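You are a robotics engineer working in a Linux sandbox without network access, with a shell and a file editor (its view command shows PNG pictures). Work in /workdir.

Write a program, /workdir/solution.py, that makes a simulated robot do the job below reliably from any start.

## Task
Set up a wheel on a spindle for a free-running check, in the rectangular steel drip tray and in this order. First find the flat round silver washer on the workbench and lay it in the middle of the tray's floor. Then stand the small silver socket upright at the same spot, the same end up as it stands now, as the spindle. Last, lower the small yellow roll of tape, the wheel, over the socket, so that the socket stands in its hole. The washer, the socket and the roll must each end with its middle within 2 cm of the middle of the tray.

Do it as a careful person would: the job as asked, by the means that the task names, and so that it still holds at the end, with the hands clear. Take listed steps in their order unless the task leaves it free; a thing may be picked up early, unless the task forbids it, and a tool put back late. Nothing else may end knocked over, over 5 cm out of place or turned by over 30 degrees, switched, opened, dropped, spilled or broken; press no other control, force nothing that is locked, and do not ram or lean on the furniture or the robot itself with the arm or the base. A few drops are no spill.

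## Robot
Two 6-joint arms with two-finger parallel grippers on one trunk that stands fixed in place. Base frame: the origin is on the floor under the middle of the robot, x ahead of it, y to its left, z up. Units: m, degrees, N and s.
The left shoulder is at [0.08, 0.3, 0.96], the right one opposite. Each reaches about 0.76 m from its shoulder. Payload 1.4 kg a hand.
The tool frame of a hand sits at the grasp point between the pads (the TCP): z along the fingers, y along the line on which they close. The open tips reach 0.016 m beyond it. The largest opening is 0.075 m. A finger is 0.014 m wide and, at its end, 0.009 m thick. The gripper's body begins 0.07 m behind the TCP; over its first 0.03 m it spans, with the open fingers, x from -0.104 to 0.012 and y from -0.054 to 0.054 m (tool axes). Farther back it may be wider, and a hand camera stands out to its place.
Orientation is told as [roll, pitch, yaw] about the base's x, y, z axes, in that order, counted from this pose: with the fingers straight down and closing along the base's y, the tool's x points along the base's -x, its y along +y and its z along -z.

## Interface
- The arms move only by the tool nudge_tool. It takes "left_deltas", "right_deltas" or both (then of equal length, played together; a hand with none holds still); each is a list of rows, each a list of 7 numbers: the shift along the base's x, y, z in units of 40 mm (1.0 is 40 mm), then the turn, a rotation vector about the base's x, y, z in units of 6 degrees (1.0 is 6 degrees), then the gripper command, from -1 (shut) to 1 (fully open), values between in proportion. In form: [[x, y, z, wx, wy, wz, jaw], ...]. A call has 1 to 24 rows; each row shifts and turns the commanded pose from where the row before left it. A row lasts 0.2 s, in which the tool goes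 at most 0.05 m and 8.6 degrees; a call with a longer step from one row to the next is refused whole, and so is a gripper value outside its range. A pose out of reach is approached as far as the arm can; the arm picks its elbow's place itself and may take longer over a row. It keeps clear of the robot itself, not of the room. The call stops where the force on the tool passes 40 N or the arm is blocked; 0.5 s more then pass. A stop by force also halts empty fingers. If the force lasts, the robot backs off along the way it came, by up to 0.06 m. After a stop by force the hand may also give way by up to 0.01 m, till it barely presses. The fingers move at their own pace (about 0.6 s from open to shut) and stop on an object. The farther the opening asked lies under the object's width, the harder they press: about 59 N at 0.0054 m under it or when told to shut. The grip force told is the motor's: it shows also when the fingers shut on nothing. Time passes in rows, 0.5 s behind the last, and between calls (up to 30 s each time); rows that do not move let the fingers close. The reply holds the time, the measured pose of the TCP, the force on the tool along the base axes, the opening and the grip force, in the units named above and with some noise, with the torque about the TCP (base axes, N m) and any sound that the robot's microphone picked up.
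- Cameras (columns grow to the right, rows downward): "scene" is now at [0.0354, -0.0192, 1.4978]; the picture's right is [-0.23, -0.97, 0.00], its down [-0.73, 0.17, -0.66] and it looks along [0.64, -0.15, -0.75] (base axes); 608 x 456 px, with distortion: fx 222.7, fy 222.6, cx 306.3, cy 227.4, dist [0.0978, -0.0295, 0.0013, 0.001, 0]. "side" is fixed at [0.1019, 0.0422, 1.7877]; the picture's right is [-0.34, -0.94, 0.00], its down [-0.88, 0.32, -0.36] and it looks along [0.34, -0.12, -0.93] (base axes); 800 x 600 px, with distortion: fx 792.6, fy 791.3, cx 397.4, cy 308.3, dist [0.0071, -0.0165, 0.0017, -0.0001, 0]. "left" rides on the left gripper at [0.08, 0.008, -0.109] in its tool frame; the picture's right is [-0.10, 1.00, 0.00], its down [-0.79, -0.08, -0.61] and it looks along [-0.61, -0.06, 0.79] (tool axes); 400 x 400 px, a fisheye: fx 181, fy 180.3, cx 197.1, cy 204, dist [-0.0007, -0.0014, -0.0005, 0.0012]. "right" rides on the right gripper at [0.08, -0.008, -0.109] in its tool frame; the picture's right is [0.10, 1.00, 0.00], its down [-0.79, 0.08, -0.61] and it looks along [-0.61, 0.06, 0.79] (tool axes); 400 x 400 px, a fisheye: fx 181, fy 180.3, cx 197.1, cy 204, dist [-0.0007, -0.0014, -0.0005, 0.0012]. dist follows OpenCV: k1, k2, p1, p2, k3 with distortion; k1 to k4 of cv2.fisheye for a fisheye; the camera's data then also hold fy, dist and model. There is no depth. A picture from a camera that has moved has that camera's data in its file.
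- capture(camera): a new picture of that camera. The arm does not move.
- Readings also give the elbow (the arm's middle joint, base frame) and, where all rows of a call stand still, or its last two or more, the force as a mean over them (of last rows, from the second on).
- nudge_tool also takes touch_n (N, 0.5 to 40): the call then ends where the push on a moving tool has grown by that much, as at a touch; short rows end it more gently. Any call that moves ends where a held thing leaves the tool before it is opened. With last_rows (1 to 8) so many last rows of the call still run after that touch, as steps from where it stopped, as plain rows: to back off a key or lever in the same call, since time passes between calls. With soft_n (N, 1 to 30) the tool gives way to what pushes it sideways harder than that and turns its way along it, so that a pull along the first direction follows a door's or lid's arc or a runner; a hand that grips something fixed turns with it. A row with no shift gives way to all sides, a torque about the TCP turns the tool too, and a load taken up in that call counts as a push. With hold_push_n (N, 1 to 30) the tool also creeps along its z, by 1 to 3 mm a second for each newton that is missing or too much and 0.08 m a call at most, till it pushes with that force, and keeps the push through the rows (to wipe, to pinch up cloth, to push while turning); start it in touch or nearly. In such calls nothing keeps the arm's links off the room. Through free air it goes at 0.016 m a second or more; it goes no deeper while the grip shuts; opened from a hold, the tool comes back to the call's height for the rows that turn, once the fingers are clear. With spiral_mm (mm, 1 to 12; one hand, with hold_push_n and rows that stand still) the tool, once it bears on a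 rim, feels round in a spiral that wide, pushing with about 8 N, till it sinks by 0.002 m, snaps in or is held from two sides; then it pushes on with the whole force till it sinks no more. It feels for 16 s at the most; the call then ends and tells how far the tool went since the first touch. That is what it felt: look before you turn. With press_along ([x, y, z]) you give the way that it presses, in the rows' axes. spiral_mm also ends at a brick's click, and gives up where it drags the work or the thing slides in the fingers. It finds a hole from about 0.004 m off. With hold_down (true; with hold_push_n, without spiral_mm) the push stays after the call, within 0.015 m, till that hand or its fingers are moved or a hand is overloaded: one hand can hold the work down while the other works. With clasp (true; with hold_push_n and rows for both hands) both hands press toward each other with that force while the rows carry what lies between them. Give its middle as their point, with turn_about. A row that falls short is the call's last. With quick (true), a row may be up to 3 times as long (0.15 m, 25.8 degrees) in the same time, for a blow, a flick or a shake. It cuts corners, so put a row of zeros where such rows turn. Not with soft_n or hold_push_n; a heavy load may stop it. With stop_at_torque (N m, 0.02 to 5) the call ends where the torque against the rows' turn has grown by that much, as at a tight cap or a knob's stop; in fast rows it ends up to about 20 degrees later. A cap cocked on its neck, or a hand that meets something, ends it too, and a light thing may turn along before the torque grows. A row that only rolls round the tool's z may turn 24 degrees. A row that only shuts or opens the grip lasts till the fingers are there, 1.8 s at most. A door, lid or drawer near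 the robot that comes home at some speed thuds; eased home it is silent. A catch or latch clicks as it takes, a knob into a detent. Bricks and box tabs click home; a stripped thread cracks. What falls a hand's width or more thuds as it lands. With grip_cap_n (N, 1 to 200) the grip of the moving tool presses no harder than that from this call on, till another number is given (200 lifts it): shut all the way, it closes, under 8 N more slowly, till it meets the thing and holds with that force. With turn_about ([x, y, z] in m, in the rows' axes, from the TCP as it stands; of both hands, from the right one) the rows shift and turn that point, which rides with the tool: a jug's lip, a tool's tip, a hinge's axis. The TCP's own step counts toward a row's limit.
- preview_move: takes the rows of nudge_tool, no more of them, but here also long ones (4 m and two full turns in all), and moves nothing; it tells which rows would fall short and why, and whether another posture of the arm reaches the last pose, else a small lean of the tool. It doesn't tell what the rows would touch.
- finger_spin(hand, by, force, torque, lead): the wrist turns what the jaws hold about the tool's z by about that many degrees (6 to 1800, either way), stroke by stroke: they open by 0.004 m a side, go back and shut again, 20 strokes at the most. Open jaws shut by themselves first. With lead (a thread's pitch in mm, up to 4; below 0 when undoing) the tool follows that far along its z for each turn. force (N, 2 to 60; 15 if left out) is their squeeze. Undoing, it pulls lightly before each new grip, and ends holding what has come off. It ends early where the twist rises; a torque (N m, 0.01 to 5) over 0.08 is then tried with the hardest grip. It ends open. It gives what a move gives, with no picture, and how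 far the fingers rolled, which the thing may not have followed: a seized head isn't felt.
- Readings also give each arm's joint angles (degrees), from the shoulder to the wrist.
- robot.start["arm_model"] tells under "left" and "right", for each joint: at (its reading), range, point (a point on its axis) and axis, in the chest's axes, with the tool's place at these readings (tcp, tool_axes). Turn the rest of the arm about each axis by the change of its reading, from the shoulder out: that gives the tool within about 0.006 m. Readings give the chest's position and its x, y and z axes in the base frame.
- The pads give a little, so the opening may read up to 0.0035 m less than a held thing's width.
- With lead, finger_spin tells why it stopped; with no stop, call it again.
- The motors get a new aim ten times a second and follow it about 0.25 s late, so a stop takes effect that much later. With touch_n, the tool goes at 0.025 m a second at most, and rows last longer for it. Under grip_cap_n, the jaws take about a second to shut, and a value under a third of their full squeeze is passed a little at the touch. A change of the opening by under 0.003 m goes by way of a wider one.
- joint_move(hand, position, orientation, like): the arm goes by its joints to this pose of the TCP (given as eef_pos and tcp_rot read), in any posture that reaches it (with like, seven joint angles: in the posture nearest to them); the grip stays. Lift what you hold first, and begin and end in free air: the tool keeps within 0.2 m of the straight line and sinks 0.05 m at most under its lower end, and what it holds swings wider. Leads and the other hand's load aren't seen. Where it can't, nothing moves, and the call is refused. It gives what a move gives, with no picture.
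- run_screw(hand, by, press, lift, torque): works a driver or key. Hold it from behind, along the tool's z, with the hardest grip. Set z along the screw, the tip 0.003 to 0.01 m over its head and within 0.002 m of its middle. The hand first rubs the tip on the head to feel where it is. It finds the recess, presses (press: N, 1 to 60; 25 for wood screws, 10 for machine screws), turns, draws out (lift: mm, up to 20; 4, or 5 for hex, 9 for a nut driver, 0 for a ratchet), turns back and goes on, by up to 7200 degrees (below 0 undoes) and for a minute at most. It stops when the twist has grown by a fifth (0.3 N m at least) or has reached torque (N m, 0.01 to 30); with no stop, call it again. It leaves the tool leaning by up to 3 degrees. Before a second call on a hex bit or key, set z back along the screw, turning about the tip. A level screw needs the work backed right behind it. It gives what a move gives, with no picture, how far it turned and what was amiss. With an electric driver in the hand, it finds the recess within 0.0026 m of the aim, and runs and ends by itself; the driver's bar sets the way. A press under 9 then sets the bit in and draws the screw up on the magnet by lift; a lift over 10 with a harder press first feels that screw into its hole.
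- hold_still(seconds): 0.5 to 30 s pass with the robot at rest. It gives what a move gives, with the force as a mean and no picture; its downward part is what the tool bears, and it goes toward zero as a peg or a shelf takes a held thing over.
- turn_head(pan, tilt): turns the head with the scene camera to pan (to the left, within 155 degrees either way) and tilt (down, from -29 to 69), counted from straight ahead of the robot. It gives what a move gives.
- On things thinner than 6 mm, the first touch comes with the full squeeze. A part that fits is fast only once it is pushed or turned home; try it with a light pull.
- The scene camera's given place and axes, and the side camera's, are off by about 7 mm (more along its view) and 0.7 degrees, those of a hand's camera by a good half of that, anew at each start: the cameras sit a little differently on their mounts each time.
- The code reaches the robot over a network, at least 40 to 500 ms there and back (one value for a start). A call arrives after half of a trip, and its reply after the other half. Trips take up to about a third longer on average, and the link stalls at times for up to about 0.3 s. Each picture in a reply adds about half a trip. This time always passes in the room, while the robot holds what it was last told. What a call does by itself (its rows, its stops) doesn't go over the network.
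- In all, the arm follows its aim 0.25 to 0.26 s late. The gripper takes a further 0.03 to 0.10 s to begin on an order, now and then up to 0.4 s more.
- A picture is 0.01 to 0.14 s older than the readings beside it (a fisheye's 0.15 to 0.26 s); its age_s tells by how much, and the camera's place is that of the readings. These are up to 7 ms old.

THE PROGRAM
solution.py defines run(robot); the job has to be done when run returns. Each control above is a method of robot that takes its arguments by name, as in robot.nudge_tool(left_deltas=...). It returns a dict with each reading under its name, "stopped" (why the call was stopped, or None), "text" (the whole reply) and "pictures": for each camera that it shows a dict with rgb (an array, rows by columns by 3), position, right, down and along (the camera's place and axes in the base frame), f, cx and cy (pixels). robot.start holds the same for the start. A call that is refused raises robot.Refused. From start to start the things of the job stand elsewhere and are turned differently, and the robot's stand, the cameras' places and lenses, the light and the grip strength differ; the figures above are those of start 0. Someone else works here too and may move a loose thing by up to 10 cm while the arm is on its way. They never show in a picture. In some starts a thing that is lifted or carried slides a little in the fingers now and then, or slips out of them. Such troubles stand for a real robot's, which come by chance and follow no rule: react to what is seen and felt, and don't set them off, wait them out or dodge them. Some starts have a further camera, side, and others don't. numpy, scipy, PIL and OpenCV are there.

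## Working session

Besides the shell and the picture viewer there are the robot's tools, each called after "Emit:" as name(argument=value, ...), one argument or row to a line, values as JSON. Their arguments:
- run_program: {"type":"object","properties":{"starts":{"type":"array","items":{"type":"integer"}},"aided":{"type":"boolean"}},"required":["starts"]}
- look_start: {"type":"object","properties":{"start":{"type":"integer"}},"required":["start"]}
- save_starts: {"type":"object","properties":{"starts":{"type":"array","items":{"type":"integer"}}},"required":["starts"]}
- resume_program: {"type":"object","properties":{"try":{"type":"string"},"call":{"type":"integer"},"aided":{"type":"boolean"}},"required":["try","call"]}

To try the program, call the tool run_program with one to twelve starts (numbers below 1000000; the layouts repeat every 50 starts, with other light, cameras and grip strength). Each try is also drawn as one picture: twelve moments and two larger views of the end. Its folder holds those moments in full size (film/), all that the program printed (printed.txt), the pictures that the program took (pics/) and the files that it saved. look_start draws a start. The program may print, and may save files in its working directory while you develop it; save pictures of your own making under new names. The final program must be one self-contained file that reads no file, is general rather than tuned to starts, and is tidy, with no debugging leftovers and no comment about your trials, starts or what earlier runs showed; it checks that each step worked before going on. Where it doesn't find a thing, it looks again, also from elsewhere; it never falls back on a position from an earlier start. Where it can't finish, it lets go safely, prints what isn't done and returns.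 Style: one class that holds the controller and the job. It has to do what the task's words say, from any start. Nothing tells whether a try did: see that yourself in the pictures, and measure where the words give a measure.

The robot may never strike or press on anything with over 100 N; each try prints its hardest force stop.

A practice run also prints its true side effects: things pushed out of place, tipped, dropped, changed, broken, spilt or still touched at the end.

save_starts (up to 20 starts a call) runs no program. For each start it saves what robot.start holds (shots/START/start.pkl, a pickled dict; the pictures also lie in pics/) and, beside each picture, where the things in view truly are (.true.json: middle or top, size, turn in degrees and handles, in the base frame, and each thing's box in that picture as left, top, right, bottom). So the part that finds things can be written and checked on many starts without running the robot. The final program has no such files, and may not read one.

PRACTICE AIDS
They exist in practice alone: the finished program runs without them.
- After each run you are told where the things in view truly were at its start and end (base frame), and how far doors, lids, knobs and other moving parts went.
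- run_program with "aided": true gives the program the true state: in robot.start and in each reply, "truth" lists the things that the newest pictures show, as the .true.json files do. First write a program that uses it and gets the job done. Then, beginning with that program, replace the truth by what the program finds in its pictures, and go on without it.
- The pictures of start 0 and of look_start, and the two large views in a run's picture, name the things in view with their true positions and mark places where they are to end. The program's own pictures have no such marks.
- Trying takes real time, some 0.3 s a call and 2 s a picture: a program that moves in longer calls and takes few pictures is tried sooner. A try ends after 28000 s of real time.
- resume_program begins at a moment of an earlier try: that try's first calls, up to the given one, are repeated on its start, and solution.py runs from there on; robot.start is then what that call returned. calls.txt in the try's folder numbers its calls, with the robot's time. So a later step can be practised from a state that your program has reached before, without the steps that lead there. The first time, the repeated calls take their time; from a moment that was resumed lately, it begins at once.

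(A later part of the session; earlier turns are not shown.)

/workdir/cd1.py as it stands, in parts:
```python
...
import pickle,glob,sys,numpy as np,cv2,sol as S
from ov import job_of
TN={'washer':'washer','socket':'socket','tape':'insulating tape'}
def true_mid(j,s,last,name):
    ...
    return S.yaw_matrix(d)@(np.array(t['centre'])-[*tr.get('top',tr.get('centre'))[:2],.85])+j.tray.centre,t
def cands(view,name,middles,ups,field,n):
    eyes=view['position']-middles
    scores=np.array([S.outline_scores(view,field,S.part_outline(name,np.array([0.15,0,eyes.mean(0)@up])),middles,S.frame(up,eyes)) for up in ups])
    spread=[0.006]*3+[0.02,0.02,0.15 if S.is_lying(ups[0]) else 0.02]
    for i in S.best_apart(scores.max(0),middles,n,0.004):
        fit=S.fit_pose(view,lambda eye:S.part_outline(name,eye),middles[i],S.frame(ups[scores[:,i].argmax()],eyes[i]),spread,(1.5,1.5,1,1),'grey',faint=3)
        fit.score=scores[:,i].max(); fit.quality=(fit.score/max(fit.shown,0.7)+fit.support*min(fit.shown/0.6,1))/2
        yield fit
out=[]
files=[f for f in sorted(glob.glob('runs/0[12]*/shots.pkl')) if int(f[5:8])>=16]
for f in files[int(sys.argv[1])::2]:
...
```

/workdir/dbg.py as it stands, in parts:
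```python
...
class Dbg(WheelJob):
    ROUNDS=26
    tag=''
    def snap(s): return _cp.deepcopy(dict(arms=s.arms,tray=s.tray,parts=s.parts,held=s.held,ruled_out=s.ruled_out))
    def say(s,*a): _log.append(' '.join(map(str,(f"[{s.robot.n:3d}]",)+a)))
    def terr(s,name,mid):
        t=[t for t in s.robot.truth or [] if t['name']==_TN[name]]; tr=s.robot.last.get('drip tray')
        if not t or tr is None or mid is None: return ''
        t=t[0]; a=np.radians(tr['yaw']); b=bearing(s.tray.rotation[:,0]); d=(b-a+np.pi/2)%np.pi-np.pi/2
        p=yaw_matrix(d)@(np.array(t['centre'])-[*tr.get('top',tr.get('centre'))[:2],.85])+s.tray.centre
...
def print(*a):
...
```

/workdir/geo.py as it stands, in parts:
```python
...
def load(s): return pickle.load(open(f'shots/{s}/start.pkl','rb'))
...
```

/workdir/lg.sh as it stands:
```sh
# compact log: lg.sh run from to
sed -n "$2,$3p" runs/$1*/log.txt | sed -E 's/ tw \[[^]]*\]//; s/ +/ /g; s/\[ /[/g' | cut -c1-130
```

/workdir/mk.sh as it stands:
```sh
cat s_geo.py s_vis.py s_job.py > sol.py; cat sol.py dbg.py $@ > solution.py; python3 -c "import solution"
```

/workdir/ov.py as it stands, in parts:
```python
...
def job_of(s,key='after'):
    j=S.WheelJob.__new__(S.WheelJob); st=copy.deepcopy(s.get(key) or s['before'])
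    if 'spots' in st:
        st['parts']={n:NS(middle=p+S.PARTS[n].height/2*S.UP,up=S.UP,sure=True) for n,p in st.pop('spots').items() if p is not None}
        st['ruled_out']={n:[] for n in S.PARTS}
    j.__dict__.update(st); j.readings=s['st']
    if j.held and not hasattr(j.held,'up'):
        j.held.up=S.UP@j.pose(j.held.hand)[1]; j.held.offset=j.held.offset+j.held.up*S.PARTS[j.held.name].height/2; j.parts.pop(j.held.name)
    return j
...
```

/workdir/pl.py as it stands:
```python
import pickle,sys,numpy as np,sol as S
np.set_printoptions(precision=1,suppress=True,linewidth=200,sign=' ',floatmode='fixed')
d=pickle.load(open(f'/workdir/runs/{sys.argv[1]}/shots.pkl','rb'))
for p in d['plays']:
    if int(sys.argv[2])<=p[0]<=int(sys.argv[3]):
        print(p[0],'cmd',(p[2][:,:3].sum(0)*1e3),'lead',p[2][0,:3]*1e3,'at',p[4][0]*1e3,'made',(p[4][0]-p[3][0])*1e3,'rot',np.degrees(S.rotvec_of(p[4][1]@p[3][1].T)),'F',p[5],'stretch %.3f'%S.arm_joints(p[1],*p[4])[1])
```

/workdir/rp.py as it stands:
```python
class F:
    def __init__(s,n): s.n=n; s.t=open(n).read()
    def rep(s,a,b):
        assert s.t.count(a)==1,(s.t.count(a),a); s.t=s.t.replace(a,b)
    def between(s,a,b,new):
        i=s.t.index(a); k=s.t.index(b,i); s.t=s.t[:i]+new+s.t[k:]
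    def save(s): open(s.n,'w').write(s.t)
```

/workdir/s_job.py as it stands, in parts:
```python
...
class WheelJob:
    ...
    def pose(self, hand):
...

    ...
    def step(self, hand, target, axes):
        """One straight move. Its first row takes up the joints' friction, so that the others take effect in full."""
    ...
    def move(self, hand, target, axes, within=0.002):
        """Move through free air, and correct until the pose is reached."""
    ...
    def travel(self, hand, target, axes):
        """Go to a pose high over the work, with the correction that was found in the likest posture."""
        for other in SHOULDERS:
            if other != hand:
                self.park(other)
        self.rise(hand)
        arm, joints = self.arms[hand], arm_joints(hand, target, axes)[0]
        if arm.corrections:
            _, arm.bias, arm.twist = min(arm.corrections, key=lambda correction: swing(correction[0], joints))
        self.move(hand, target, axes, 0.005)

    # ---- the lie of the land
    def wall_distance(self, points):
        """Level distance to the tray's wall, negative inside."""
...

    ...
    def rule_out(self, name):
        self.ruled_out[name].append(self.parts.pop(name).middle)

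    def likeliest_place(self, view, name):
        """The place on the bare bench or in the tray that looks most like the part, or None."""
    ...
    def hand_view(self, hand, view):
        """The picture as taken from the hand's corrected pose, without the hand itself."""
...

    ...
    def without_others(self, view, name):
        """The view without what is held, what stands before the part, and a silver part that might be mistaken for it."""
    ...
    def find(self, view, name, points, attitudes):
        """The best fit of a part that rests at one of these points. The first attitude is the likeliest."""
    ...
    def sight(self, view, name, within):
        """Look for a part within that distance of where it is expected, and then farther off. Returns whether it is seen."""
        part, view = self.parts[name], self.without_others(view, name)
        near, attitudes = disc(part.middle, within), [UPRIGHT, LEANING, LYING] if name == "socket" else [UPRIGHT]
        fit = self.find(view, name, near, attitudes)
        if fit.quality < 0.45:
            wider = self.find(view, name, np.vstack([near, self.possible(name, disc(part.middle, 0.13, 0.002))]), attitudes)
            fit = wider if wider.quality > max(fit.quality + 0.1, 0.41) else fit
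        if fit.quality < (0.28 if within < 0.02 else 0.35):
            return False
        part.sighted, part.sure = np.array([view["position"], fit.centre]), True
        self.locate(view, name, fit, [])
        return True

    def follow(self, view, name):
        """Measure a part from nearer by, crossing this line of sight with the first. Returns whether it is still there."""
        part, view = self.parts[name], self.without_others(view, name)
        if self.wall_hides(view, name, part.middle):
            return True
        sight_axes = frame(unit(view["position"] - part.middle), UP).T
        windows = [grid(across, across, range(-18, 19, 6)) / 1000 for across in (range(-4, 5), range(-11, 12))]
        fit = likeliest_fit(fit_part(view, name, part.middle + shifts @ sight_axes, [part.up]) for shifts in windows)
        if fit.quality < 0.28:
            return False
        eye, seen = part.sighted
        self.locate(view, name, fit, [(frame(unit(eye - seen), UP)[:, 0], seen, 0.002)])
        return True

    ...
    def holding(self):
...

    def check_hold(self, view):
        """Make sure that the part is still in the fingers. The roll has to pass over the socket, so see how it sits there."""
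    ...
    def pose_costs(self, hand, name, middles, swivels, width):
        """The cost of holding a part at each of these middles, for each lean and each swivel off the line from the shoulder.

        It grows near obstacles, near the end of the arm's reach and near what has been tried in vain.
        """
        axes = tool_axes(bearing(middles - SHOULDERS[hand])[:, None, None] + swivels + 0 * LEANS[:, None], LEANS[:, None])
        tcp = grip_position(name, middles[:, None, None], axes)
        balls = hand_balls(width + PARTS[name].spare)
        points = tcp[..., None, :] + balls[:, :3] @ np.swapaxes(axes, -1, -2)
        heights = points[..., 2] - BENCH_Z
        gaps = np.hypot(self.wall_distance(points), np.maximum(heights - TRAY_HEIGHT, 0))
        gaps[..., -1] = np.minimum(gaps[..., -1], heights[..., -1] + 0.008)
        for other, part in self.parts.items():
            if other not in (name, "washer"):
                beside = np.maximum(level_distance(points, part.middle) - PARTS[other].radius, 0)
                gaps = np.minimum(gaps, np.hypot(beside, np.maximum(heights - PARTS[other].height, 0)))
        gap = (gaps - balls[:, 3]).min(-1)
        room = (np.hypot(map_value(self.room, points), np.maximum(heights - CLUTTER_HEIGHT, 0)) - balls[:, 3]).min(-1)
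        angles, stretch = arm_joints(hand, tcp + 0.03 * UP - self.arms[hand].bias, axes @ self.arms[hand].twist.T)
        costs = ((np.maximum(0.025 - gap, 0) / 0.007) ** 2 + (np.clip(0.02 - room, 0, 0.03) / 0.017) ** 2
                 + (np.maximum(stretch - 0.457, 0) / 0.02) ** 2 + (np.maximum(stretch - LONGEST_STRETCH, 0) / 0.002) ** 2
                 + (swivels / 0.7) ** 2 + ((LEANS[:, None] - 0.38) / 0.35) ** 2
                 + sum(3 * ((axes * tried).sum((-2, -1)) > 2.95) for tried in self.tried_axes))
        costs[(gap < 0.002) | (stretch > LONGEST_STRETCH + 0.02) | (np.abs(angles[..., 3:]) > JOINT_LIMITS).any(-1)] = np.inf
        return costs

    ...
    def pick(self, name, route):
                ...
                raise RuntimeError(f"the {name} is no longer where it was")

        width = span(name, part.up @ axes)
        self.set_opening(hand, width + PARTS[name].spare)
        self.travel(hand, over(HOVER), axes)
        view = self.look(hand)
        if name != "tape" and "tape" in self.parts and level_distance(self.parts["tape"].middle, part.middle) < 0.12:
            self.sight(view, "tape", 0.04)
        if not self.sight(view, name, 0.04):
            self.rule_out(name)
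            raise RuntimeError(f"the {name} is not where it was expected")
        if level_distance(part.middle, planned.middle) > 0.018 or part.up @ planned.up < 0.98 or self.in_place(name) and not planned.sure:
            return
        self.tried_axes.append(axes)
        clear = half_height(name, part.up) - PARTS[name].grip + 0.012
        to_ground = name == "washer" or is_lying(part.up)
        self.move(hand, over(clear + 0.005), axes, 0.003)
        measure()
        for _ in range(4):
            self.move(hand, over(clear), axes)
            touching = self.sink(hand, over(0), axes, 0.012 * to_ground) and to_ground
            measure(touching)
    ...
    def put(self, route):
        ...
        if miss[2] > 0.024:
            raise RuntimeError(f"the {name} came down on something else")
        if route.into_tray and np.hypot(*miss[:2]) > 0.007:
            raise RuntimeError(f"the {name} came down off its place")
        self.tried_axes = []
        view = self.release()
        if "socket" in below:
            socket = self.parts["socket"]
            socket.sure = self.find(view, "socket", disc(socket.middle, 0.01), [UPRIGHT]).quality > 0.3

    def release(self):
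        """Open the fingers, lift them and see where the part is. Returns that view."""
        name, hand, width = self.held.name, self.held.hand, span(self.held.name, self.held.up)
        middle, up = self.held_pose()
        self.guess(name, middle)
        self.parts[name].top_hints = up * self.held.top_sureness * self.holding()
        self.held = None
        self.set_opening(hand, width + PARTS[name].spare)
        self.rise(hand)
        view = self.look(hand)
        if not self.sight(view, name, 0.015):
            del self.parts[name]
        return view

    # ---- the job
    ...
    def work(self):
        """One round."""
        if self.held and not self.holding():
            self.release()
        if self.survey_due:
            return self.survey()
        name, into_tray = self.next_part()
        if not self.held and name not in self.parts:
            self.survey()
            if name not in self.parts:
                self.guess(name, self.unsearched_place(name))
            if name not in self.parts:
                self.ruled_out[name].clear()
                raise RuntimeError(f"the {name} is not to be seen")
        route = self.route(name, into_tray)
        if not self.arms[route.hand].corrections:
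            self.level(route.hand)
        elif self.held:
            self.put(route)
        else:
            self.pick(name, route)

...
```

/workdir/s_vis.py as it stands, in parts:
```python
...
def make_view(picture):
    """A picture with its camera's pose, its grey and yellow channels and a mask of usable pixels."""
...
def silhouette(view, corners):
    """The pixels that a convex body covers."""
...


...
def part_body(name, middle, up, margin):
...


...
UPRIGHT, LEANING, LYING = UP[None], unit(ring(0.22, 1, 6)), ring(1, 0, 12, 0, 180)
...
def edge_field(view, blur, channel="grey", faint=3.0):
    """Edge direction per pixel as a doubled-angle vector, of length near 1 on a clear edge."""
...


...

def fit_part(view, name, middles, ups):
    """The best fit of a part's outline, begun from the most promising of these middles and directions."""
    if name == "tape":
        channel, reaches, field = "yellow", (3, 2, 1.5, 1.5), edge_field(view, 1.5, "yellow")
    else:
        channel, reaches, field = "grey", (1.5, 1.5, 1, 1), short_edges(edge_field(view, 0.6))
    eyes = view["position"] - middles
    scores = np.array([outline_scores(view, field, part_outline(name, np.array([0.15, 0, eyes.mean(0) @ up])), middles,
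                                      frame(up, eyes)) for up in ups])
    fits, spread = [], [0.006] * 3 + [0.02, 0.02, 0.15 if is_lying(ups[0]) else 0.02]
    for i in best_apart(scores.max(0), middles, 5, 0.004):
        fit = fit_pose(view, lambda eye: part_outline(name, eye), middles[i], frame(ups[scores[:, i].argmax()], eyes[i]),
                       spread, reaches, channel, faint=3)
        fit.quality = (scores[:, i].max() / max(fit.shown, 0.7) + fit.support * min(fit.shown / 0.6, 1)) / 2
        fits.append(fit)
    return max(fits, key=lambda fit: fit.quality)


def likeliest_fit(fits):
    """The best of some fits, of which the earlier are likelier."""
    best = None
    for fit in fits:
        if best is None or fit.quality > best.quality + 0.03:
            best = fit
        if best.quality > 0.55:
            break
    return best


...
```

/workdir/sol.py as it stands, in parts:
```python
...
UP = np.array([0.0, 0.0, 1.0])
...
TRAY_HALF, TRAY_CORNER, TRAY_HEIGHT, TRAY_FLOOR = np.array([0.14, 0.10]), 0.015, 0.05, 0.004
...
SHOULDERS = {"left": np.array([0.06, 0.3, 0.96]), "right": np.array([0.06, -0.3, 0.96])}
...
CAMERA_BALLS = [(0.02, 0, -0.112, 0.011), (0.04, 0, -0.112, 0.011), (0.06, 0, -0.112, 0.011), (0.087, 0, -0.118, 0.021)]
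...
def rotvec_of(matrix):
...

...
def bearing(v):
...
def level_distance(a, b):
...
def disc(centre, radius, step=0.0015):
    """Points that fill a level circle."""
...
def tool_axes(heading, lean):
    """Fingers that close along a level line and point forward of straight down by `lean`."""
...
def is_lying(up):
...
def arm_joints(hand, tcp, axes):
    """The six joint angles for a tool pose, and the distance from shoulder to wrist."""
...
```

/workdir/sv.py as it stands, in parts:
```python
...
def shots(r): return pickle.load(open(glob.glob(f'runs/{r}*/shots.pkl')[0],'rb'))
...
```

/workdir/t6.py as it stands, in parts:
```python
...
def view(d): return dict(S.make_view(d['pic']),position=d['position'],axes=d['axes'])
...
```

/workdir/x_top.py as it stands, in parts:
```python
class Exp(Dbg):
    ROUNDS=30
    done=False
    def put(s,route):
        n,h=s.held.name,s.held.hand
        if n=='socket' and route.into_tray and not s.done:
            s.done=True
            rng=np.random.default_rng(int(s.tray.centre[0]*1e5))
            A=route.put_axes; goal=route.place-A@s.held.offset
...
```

```bash
cd /workdir; python3 - <<'E'
from rp import F
v=F('s_vis.py'); j=F('s_job.py')
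v.rep('''def fit_part(view, name, middles, ups):
    """The best fit of a part's outline, begun from the most promising of these middles and directions."""
''','''def surroundings(view, name, fit):
    """Weights that average over the pixels just around a fitted part."""
    near, far = (silhouette(view, part_body(name, fit.centre, fit.rotation[:, 2], margin)) for margin in (0.005, 0.016))
    around = (far > near) * view["usable"]
    return around / (around.sum() + 1)


def fit_part(view, name, middles, ups):
    """The best fit of a part's outline, begun from the most promising of these middles and directions.

    A fit counts for less where the picture is full of edges, since almost any outline finds some there.
    """
''')
v.rep('''    fits, spread = [], [0.006]''','''    busy = np.linalg.norm(edge_field(view, 0.6, channel, faint=8), axis=2)
    fits, spread = [], [0.006]''')
v.rep('''        fit.quality = (scores[:, i].max() / max(fit.shown, 0.7) + fit.support * min(fit.shown / 0.6, 1)) / 2
''','''        fit.quality = ((scores[:, i].max() / max(fit.shown, 0.7) + fit.support * min(fit.shown / 0.6, 1)) / 2
                       - 0.6 * (busy * surroundings(view, name, fit)).sum())
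''')
v.save()
E
sh mk.sh; cat > fe.py <<'E'
# new quality of follow / near views, at the true place and at an empty place 45 mm aside
import pickle,glob,sys,numpy as np,sol as S,copy
from ov import job_of
exec(open('cd1.py').read().split('def cands')[0].split('from ov import job_of')[1])
out=[]
files=[f for f in sorted(glob.glob('runs/0[12]*/shots.pkl')) if int(f[5:8])>=17]
for f in files[int(sys.argv[1])::2]:
    try: d=pickle.load(open(f,'rb'))['shots']
    except Exception: continue
    last={}
    for i,s in enumerate(d):
        for t in s['truth'] or []: last[t['name']]=t
        h=s['cam']
        if h=='scene' or 'after' not in s or s['tag']=='level': continue
        j=job_of(s); tcp,A=j.pose(h); name=s['tag'].split()[1]
        v=dict(j.hand_view(h,S.make_view(s['pic'])),hand=h,tray_seen=s['doubt']<0.002,doubt=s['doubt'])
        _q=[]; F0=S.fit_part
        def fp(*a): r=F0(*a); _q.append(r.quality); return r
        S.fit_part=fp
        try:
            if j.held and name=='tape' and j.holding():
                j.check_hold(v)
                if _q: out.append(('held',name,max(_q)))
            if tcp[2]<0.93 and not j.held and name in j.parts and j.parts[name].sure:
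                m,t=true_mid(j,s,last,name)
                if m is None: continue
                there=S.level_distance(m,j.parts[name].middle)<0.025; ly=S.is_lying(j.parts[name].up)
                j.follow(v,name)
                if _q: out.append(('follow' if there else 'follow gone',name+' lying'*int(ly),max(_q)))
            elif tcp[2]>0.93 and 'put' in s['tag']:
                n=name if not j.held else {'socket':'washer','tape':'socket'}.get(name)
                if n in j.parts:
                    m,t=true_mid(j,s,last,n)
                    if m is None or j.wall_distance(j.parts[n].middle)>0: continue
                    there=S.level_distance(m,j.parts[n].middle)<0.012; _q.clear()
                    fit=j.find(j.without_others(v,n),n,S.disc(j.parts[n].middle,0.015),[S.UPRIGHT]); out.append((('before' if j.held else 'after')+' gone'*int(not there),n,fit.quality))
                    if n=='tape' and 'socket' in j.parts: out.append(('in tape','socket',j.find(v,'socket',S.disc(j.parts['socket'].middle,0.01),[S.UPRIGHT]).quality))
        finally: S.fit_part=F0
pickle.dump(out,open(f'fe{sys.argv[1]}.pkl','wb'))
E
export OMP_NUM_THREADS=1 OPENBLAS_NUM_THREADS=1; time (python3 fe.py 0 & python3 fe.py 1; wait); python3 - <<'E'
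import pickle,numpy as np
np.set_printoptions(precision=2,suppress=True,linewidth=200)
D=pickle.load(open('fe0.pkl','rb'))+pickle.load(open('fe1.pkl','rb'))
for k in sorted({d[:2] for d in D}):
    q=np.sort([d[2] for d in D if d[:2]==k]); print(k,len(q),q[:7],'med %.2f'%np.median(q),q[-4:])
E
```

```text
Traceback (most recent call last):
  File "/workdir/fe.py", line 28, in <module>
    j.follow(v,name)
    ~~~~~~~~^^^^^^^^
  File "/workdir/sol.py", line 958, in follow
    self.locate(view, name, fit, [(frame(unit(eye - seen), UP)[:, 0], seen, 0.002)])
    ~~~~~~~~~~~^^^^^^^^^^^^^^^^^^^^^^^^^^^^^^^^^^^^^^^^^^^^^^^^^^^^^^^^^^^^^^^^^^^^^
  File "/workdir/sol.py", line 931, in locate
    self.last_seen[name] = part.middle
    ^^^^^^^^^^^^^^
AttributeError: 'WheelJob' object has no attribute 'last_seen'
Traceback (most recent call last):
  File "/workdir/fe.py", line 28, in <module>
    j.follow(v,name)
    ~~~~~~~~^^^^^^^^
  File "/workdir/sol.py", line 958, in follow
    self.locate(view, name, fit, [(frame(unit(eye - seen), UP)[:, 0], seen, 0.002)])
    ~~~~~~~~~~~^^^^^^^^^^^^^^^^^^^^^^^^^^^^^^^^^^^^^^^^^^^^^^^^^^^^^^^^^^^^^^^^^^^^^
  File "/workdir/sol.py", line 931, in locate
    self.last_seen[name] = part.middle
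    ^^^^^^^^^^^^^^
AttributeError: 'WheelJob' object has no attribute 'last_seen'

real	0m1.982s
user	0m3.108s
sys	0m0.331s
Traceback (most recent call last):
  File "<stdin>", line 3, in <module>
FileNotFoundError: [Errno 2] No such file or directory: 'fe0.pkl'
```

```bash
cd /workdir; sed -i "s/j.__dict__.update(st); j.readings=s\['st'\]/j.__dict__.update(st); j.readings=s['st']; j.last_seen={}; j.tried_axes=[]/" ov.py; sed -i "s/                j.follow(v,name)/                j.locate=lambda *a:None; j.follow(v,name)/" fe.py
export OMP_NUM_THREADS=1 OPENBLAS_NUM_THREADS=1; time (python3 fe.py 0 & python3 fe.py 1; wait); python3 - <<'E'
import pickle,numpy as np
np.set_printoptions(precision=2,suppress=True,linewidth=200)
D=pickle.load(open('fe0.pkl','rb'))+pickle.load(open('fe1.pkl','rb'))
for k in sorted({d[:2] for d in D}):
    q=np.sort([d[2] for d in D if d[:2]==k]); print(k,len(q),q[:7],'med %.2f'%np.median(q),q[-4:])
E
```

```text
('after', 'socket') 33 [0.15 0.29 0.34 0.35 0.36 0.37 0.39] med 0.47 [0.59 0.6  0.62 0.71]
('after', 'tape') 31 [0.56 0.57 0.59 0.59 0.6  0.6  0.63] med 0.66 [0.72 0.72 0.72 0.75]
('after', 'washer') 40 [0.47 0.49 0.5  0.53 0.53 0.55 0.56] med 0.69 [0.75 0.76 0.76 0.76]
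('after gone', 'socket') 6 [0.   0.04 0.05 0.09 0.11 0.16] med 0.07 [0.05 0.09 0.11 0.16]
('after gone', 'tape') 5 [0.02 0.03 0.04 0.05 0.09] med 0.04 [0.03 0.04 0.05 0.09]
('after gone', 'washer') 5 [0.03 0.05 0.07 0.08 0.11] med 0.07 [0.05 0.07 0.08 0.11]
('before', 'socket') 41 [0.19 0.2  0.27 0.32 0.33 0.35 0.36] med 0.49 [0.59 0.63 0.67 0.67]
('before', 'washer') 60 [-0.  0.  0.  0.  0.  0.  0.] med 0.52 [0.8  0.81 0.83 0.85]
('before gone', 'washer') 4 [0.   0.04 0.05 0.06] med 0.05 [0.   0.04 0.05 0.06]
('follow', 'socket') 160 [0.24 0.25 0.26 0.27 0.29 0.29 0.29] med 0.51 [0.69 0.7  0.72 0.76]
('follow', 'socket lying') 72 [0.26 0.27 0.28 0.3  0.33 0.36 0.37] med 0.55 [0.62 0.63 0.64 0.66]
('follow', 'tape') 80 [0.51 0.6  0.61 0.64 0.64 0.64 0.65] med 0.69 [0.75 0.76 0.77 0.78]
('follow', 'washer') 118 [0.32 0.34 0.35 0.38 0.38 0.38 0.39] med 0.56 [0.77 0.78 0.79 0.79]
('follow gone', 'socket') 8 [0.06 0.07 0.26 0.28 0.29 0.31 0.32] med 0.29 [0.29 0.31 0.32 0.42]
('follow gone', 'socket lying') 5 [0.36 0.4  0.41 0.41 0.49] med 0.41 [0.4  0.41 0.41 0.49]
('follow gone', 'tape') 3 [0.02 0.03 0.04] med 0.03 [0.02 0.03 0.04]
('follow gone', 'washer') 11 [0.09 0.09 0.11 0.13 0.15 0.17 0.17] med 0.17 [0.17 0.18 0.2  0.26]
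('held', 'tape') 110 [0.48 0.49 0.54 0.55 0.55 0.55 0.56] med 0.65 [0.7  0.71 0.73 0.73]
('in tape', 'socket') 36 [0.21 0.22 0.24 0.24 0.3  0.3  0.31] med 0.40 [0.55 0.57 0.59 0.59]
real	2m22.669s
user	4m33.936s
sys	0m4.795s
```

```bash
cd /workdir; python3 - <<'E'
from rp import F
v=F('s_vis.py'); j=F('s_job.py')
v.rep("best.quality > 0.55","best.quality > 0.5")
j.rep("        if fit.quality < 0.45:\n","        if fit.quality < 0.38:\n")
j.rep("wider.quality > max(fit.quality + 0.1, 0.41)","wider.quality > max(fit.quality + 0.12, 0.34)")
j.rep("(0.28 if within < 0.02 else 0.35)","(0.2 if within < 0.02 else 0.3)")
j.rep("        if fit.quality < 0.28:\n","        if fit.quality < 0.22:\n")
j.rep("[UPRIGHT]).quality > 0.3\n","[UPRIGHT]).quality > 0.15\n")
j.rep('''        if not self.sight(view, name, 0.04):
            self.rule_out(name)
            raise''','''        if not self.sight(view, name, 0.04):
            self.tried_axes.append(axes)
            if not part.sure:
                self.rule_out(name)
            part.sure, part.up = False, UP
            raise''')
j.rep('''        if not self.sight(view, name, 0.015):
            del self.parts[name]
        return view
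''','''        self.sight(view, name, 0.015)
        return view
''')
j.rep('''        self.ruled_out[name].append(self.parts.pop(name).middle)
''','''        self.ruled_out[name].append(self.parts.pop(name).middle)
        self.tried_axes = []
''')
j.rep('''        if not self.held and name not in self.parts:
''','''        if name in self.parts and len(self.tried_axes) > 5:
            self.rule_out(name)
        if not self.held and name not in self.parts:
''')
v.save(); j.save()
E
sed -i 's/ROUNDS=30/ROUNDS=45/' x_top.py; sed -i 's/ROUNDS=26/ROUNDS=45/' dbg.py; sh mk.sh x_top.py; grep -n "corrected_at" *.py | grep -v "^sol\|^solution" | head
```

```text
(no output)
```

Emit:
run_program(
  starts=[35,38,22,26],
  aided=true,
)

```text
start 35: the program ran to its end; ended at 301 s after 187 calls; force stops 0; side effects: none; picture: runs/023_start35/film.png
truly, at the start (base frame, m): washer middle [0.517, -0.3, 0.851], turned -49.0 degrees; drip tray top [0.473, -0.054, 0.854], turned 98.0 degrees; socket middle [0.541, 0.174, 0.864], turned -179.0 degrees; insulating tape middle [0.424, 0.257, 0.859], turned -111.0 degrees; dust cap middle [0.72, -0.53, 0.858], turned -90.0 degrees; filter bowl middle [0.69, 0.375, 0.91], turned -90.0 degrees; drip tray middle [0.473, -0.054, 0.875], turned 98.0 degrees; sponge middle [0.69, 0.52, 0.866]
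truly, at the end (base frame, m): washer middle [0.474, -0.054, 0.855], turned -13.0 degrees; drip tray top [0.473, -0.054, 0.854], turned 98.0 degrees; socket middle [0.473, -0.054, 0.871], turned -10.0 degrees; insulating tape middle [0.474, -0.057, 0.863], turned -156.0 degrees
truly, parts that move: sander trigger turns from 0 (shut) to 6 (open) degrees: -0 at the start, -0 to -0 on the way, -0 at the end
dropped socket 236.0
Setback: the right hand did not get where it was sent.
The wheel is on its spindle.

start 38: the program ran to its end; ended at 304 s after 200 calls; force stops 0; side effects: none; picture: runs/023_start38/film.png
truly, at the start (base frame, m): washer middle [0.591, -0.398, 0.851], turned 37.0 degrees; drip tray top [0.475, -0.129, 0.854], turned -78.0 degrees; socket middle [0.425, 0.148, 0.864], turned 84.0 degrees; insulating tape middle [0.43, 0.255, 0.859], turned -144.0 degrees; drip tray middle [0.475, -0.129, 0.875], turned -78.0 degrees; filter bowl middle [0.69, 0.275, 0.91], turned -90.0 degrees; scouring pad middle [0.695, -0.355, 0.855]; sponge middle [0.69, 0.42, 0.866]; metal sleeve middle [0.69, -0.135, 0.905], turned -78.0 degrees; metal sleeve middle [0.75, -0.225, 0.905], turned -88.0 degrees
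truly, at the end (base frame, m): washer middle [0.485, -0.127, 0.855], turned 38.0 degrees; drip tray top [0.475, -0.129, 0.854], turned -78.0 degrees; socket middle [0.48, -0.129, 0.871], turned 6.0 degrees; insulating tape middle [0.483, -0.13, 0.863], turned 179.0 degrees
truly, parts that move: sander trigger turns from 0 (shut) to 6 (open) degrees: -0 at the start, -0 to -0 on the way, -0 at the end
dropped socket 2.0
Setback: the socket has left its place.
The wheel is on its spindle.

start 22: the program ran to its end; ended at 226 s after 129 calls; force stops 0; side effects: none; picture: runs/023_start22/film.png
truly, at the start (base frame, m): washer middle [0.478, -0.243, 0.851], turned -176.0 degrees; drip tray top [0.464, -0.049, 0.854], turned -95.0 degrees; socket middle [0.508, 0.155, 0.864], turned -37.0 degrees; insulating tape middle [0.576, 0.153, 0.859], turned -101.0 degrees; drip tray middle [0.464, -0.049, 0.875], turned -95.0 degrees; filter bowl middle [0.69, 0.325, 0.91], turned -90.0 degrees; scouring pad middle [0.695, -0.305, 0.855]; sponge middle [0.69, 0.47, 0.866]; metal sleeve middle [0.69, -0.085, 0.905], turned -78.0 degrees; metal sleeve middle [0.75, -0.175, 0.905], turned -88.0 degrees; filter bowl middle [0.8, 0.34, 0.91], turned -90.0 degrees; filter housing middle [0.755, 0.115, 0.995], turned -86.0 degrees; dust cap middle [0.72, -0.58, 0.858], turned -90.0 degrees
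truly, at the end (base frame, m): washer middle [0.463, -0.05, 0.855], turned -173.0 degrees; drip tray top [0.464, -0.049, 0.854], turned -95.0 degrees; socket middle [0.462, -0.051, 0.871], turned -58.0 degrees; insulating tape middle [0.463, -0.049, 0.863], turned -97.0 degrees
truly, parts that move: sander trigger turns from 0 (shut) to 6 (open) degrees: -0 at the start, -0 to -0 on the way, -0 at the end
dropped socket 258.0
The wheel is on its spindle.

start 26: the program ran to its end; ended at 430 s after 256 calls; force stops 0; side effects: none; picture: runs/023_start26/film.png
truly, at the start (base frame, m): washer middle [0.656, -0.312, 0.851], turned 166.0 degrees; drip tray top [0.514, -0.094, 0.854], turned -89.0 degrees; socket middle [0.572, 0.229, 0.864], turned 132.0 degrees; insulating tape middle [0.506, 0.116, 0.859], turned 71.0 degrees; drip tray middle [0.514, -0.094, 0.875], turned -89.0 degrees; filter bowl middle [0.74, 0.275, 0.91], turned -90.0 degrees; scouring pad middle [0.745, -0.355, 0.855]; sponge middle [0.74, 0.42, 0.866]; metal sleeve middle [0.74, -0.135, 0.905], turned -78.0 degrees; metal sleeve middle [0.8, -0.225, 0.905], turned -88.0 degrees
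truly, at the end (base frame, m): washer middle [0.514, -0.098, 0.855], turned 175.0 degrees; drip tray top [0.514, -0.094, 0.854], turned -89.0 degrees; socket middle [0.508, -0.101, 0.871], turned -158.0 degrees; insulating tape middle [0.514, -0.101, 0.863], turned 103.0 degrees
truly, parts that move: sander trigger turns from 0 (shut) to 6 (open) degrees: -0 at the start, -0 to -0 on the way, -0 at the end
dropped socket 238.0
Setback: the right hand did not get where it was sent.
Setback: the tape is no longer where it was.
The wheel is on its spindle.
```

```bash
cd /workdir; for r in 023_start35 023_start26; do sh lg.sh $r 1 400 | grep -B5 -A4 "did not get"; done; sh lg.sh 023_start38 1 400 | grep -B9 -A2 "has left"
```

```text
[76] #16 r [459.2 -56.0 958.6] b [-3.0 12.5 5.2] w 37.8 tray 0.88 0.84 
[76] socket r0.04 q 0.22 0.25 0.39 [473.3 -76.3 863.0] LYING -83 (0.46) err [0.7 1.3 1.0] tilt 90
[76] route socket right cost 31.5 head/lean -83/-32 12/52 tray
[80] #17 r [474.7 -91.1 949.0] b [-2.4 9.1 3.4] w 37.8 tray 0.87 0.73 
[80] socket r0.04 q 0.32 0.38 0.73 [472.8 -77.5 863.0] LYING -86 (0.86) err [0.2 0.1 1.0] tilt 90
Setback: the right hand did not get where it was sent.
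[85] route socket right cost 31.8 head/lean 94/56 -103/-32 RELAY [420.0 -450.0 864.0]
[88] #18 r [442.5 -47.3 973.9] b [-3.5 13.1 5.4] w 37.8 tray 0.89 0.86 
[88] route socket right cost 31.8 head/lean 94/56 -98/-32 RELAY [420.0 -420.0 864.0]
[91] #19 r [473.2 -92.1 950.9] b [-3.2 10.3 3.0] w 37.8 tray 0.82 0.89 
[130] socket r0.04 q 0.29 0.29 0.40 [444.4 -417.5 859.0] LYING 66 (0.10) err [-6.0 2.2 1.0] tilt 90
[130] route socket right cost 18.2 head/lean 66/-32 4/52 tray
[133] #28 r [451.0 -407.8 946.7] b [0.9 -5.3 3.6] w 38.7 tray 0.39 0.69 
[133] socket r0.04 q 0.24 0.35 0.50 [444.4 -418.1 859.0] LYING -115 (0.03) err [-6.1 1.6 1.0] tilt 90
[133] route socket right cost 19.7 head/lean -115/-32 4/52 tray
Setback: the right hand did not get where it was sent.
[138] route socket right cost 19.7 head/lean -115/-32 4/52 tray
[140] #29 r [489.1 -119.5 962.9] b [0.9 -5.8 2.1] w 38.7 tray 0.87 0.89 
[140] route socket right cost 19.7 head/lean -115/-32 4/52 tray
[143] #30 r [436.5 -427.6 950.5] b [0.9 -5.8 2.1] w 38.7 tray 0.63 0.67 
[75] #18 l [437.9 272.4 870.5] b [13.2 16.9 -7.0] w 74.9 
[75] tape follow q 0.75 [444.1 270.3 859.5] err [0.0 6.8 0.5] tilt 0
[76] shut: w 59.8 F 26.9
[78] #19 l [439.7 272.5 957.4] b [14.0 16.3 -4.5] w 59.8 tray 0.74 0.54 
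[78] held q 0.68 off [0.3 10.1] err [1.8 6.5 4.5] tilt 0
[78] route tape left cost 8.2 head/lean - -14/40 tray
[80] #20 l [478.6 -108.3 951.5] b [14.1 21.1 -10.7] w 59.8 tray 0.90 0.72 
[80] held q 0.62 off [0.3 11.4] err [0.2 0.8 1.6] tilt 3
[80] socket r0.015 q 0.09 0.14 0.26 0.28 0.30 0.26 [494.1 -113.3 865.5] LYING 5 (0.11) err [-32.3 -3.4 3.5] tilt 90
Setback: the socket has left its place.
[81] route tape left cost 13.0 head/lean - -32/40 RELAY [510.0 120.0 859.5]
[84] #21 l [503.0 124.9 943.9] b [12.2 17.8 -6.9] w 59.8 tray 0.85 0.96 
```

```bash
cd /workdir; sh lg.sh 023_start38 1 400 | grep -A4 "dropped"; python3 pl.py 023_start35 81 84 | cut -c1-200;  python3 pl.py 023_start26 134 137 | cut -c1-200; python3 - <<'E'
import pickle,numpy as np,sol as S
for r,cs in(('023_start35',(81,83)),('023_start26',(134,136))):
  d=pickle.load(open(f'runs/{r}/shots.pkl','rb'))
  for p in d['plays']:
    if p[0] in cs: print(p[0],np.degrees(S.arm_joints(p[1],*p[4])[0]).round(0),np.degrees(p[2][:,3:].sum(0)).round(1),p[6])
import pickle
s=pickle.load(open('shots/0/start.pkl','rb'))
print([j['range'] for j in s['arm_model']['right']['joints']] if 'joints' in s['arm_model']['right'] else s['arm_model']['right'])
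E
```

```text
dropped socket 2.0
[62] #14 r [498.5 -121.1 957.4] b [9.0 8.7 0.1] w 37.6 tray 0.86 0.65 
[62] socket r0.015 q 0.22 0.32 0.25 0.30 0.34 0.35 [492.0 -117.0 870.5] err [-34.4 -7.1 8.5] tilt 90
[62] route tape left cost 10.4 head/lean -4/40 -14/40 tray
[65] #15 l [416.7 -16.3 963.3] b [13.0 21.4 -7.1] w 74.9 tray 0.79 0.83 
81 cmd [ -1.8   2.2 -53.4] lead [-1.3 -0.2 -4.0] at [477.5 -97.8 906.1] made [  0.4   2.4 -39.5] rot [-2.6  1.2  0.2] F [-1.9, -1.3, 0.7] stretch 0.441
82 cmd [-0.9  0.0 -9.9] lead [-0.0 -0.0  0.0] at [477.7 -97.8 904.6] made [ 0.2  0.0 -1.5] rot [-0.4  1.0  0.1] F [-4.4, -1.9, 3.7] stretch 0.444
83 cmd [ -2.9  -0.3 -10.4] lead [-1.8 -0.3 -2.0] at [477.6 -97.6 903.5] made [-0.1  0.2 -1.1] rot [ 0.1  0.2 -0.1] F [-3.8, -2.0, 6.9] stretch 0.444
84 cmd [-1.0 -0.2 -7.3] lead [ 0.0  0.0  0.0] at [477.4 -97.6 902.7] made [-0.2  0.0 -0.8] rot [-0.0  0.1 -0.0] F [0.4, -0.9, 10.2] stretch 0.443
134 cmd [ 0.0  0.0  0.0] lead [ 0.0  0.0  0.0] at [ 450.1 -402.3  942.8] made [ 0.0  0.2 -0.3] rot [ 0.0  0.1  0.0] F [-2.1, -0.9, 1.2] stretch 0.465
135 cmd [  0.7   0.1  21.5] lead [ 0.7  0.1  6.5] at [ 449.9 -402.5  954.4] made [-0.2 -0.2 11.6] rot [-0.7 -2.2  0.1] F [5.3, 0.7, 0.9] stretch 0.463
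137 cmd [ -9.4 -21.4 -12.7] lead [-0.8 -1.3 -1.7] at [ 446.3 -403.8  959.7] made [-3.6 -1.3  5.3] rot [-0.1 -1.8 -6.7] F [-9.2, -0.3, -1.7] stretch 0.474
81 [10. 42. 77. 61. 33. 93.] [-3.3  2.9  0.5] [-0.11, -0.01, 0.1]
83 [10. 43. 75. 62. 33. 93.] [-0.3  0.9  0.2] [-0.82, 0.13, 0.14]
134 [  2.  43.  65.  84. -31. -54.] [0. 0. 0.] [0.05, -0.04, -0.02]
{'at': [0.23, 8.04, 0.0, 118.34, 53.59, 90.24, -0.23], 'range': [[-148.0, 173.0], [-88.0, 118.0], [0.0, 0.0], [2.0, 175.0], [-88.0, 88.0], [2.0, 178.0], [-118.0, 118.0]], 'point': [[0.06, -0.3, -0.0409], [0.08, -0.2999, 0.0], [0.08, -0.2999, 0.0], [0.1169, -0.2997, 0.2614], [0.3498, -0.2988, 0.1644], [0.3893, -0.2987, 0.0904], [0.3498, -0.299, 0.0551]], 'axis': [[0.0, 0.0, 1.0], [-0.004, 1.0, 0.0], [0.0, 0.0, 0.0], [-0.004, 1.0, 0.0], [-0.004, 1.0, 0.0], [-1.0, -0.004, -0.0004], [0.0004, -0.0041, -1.0]], 'slides': [False, False, False, False, False, False, False], 'tcp': [0.3059, -0.2999, -0.076], 'tool_axes': [[-1.0, -0.0081, -0.0004], [-0.0081, 1.0, -0.0041], [0.0004, -0.0041, -1.0]]}
```

```bash
cd /workdir; python3 - <<'E'
from rp import F
j=F('s_job.py')
j.rep('''        gaps = np.hypot(self.wall_distance(points), np.maximum(heights - TRAY_HEIGHT, 0))
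''','''        walls = self.wall_distance(points) * np.sign(self.wall_distance(middles))[:, None, None, None]
        walls[..., :-len(CAMERA_BALLS)] = np.maximum(walls[..., :-len(CAMERA_BALLS)], 0)  # only the camera can hang over a wall
        gaps = np.hypot(walls, np.maximum(heights - TRAY_HEIGHT, 0))
''')
j.rep('''        self.move(hand, target, axes, 0.005)
''','''        if np.linalg.norm(rotvec_of(axes @ self.pose(hand)[1].T)) > 2:  # the wrist cannot turn by way of the back
            self.step(hand, target, tool_axes(bearing(target - SHOULDERS[hand]), 0.35))
        self.move(hand, target, axes, 0.005)
''')
j.rep('''        if self.held and not self.holding():
            self.release()
''','''        if self.held and not self.holding():
            name = self.held.name
            self.release()
            self.parts[name].sure = False
''')
j.save()
E
sh mk.sh
```

```text
(no output)
```

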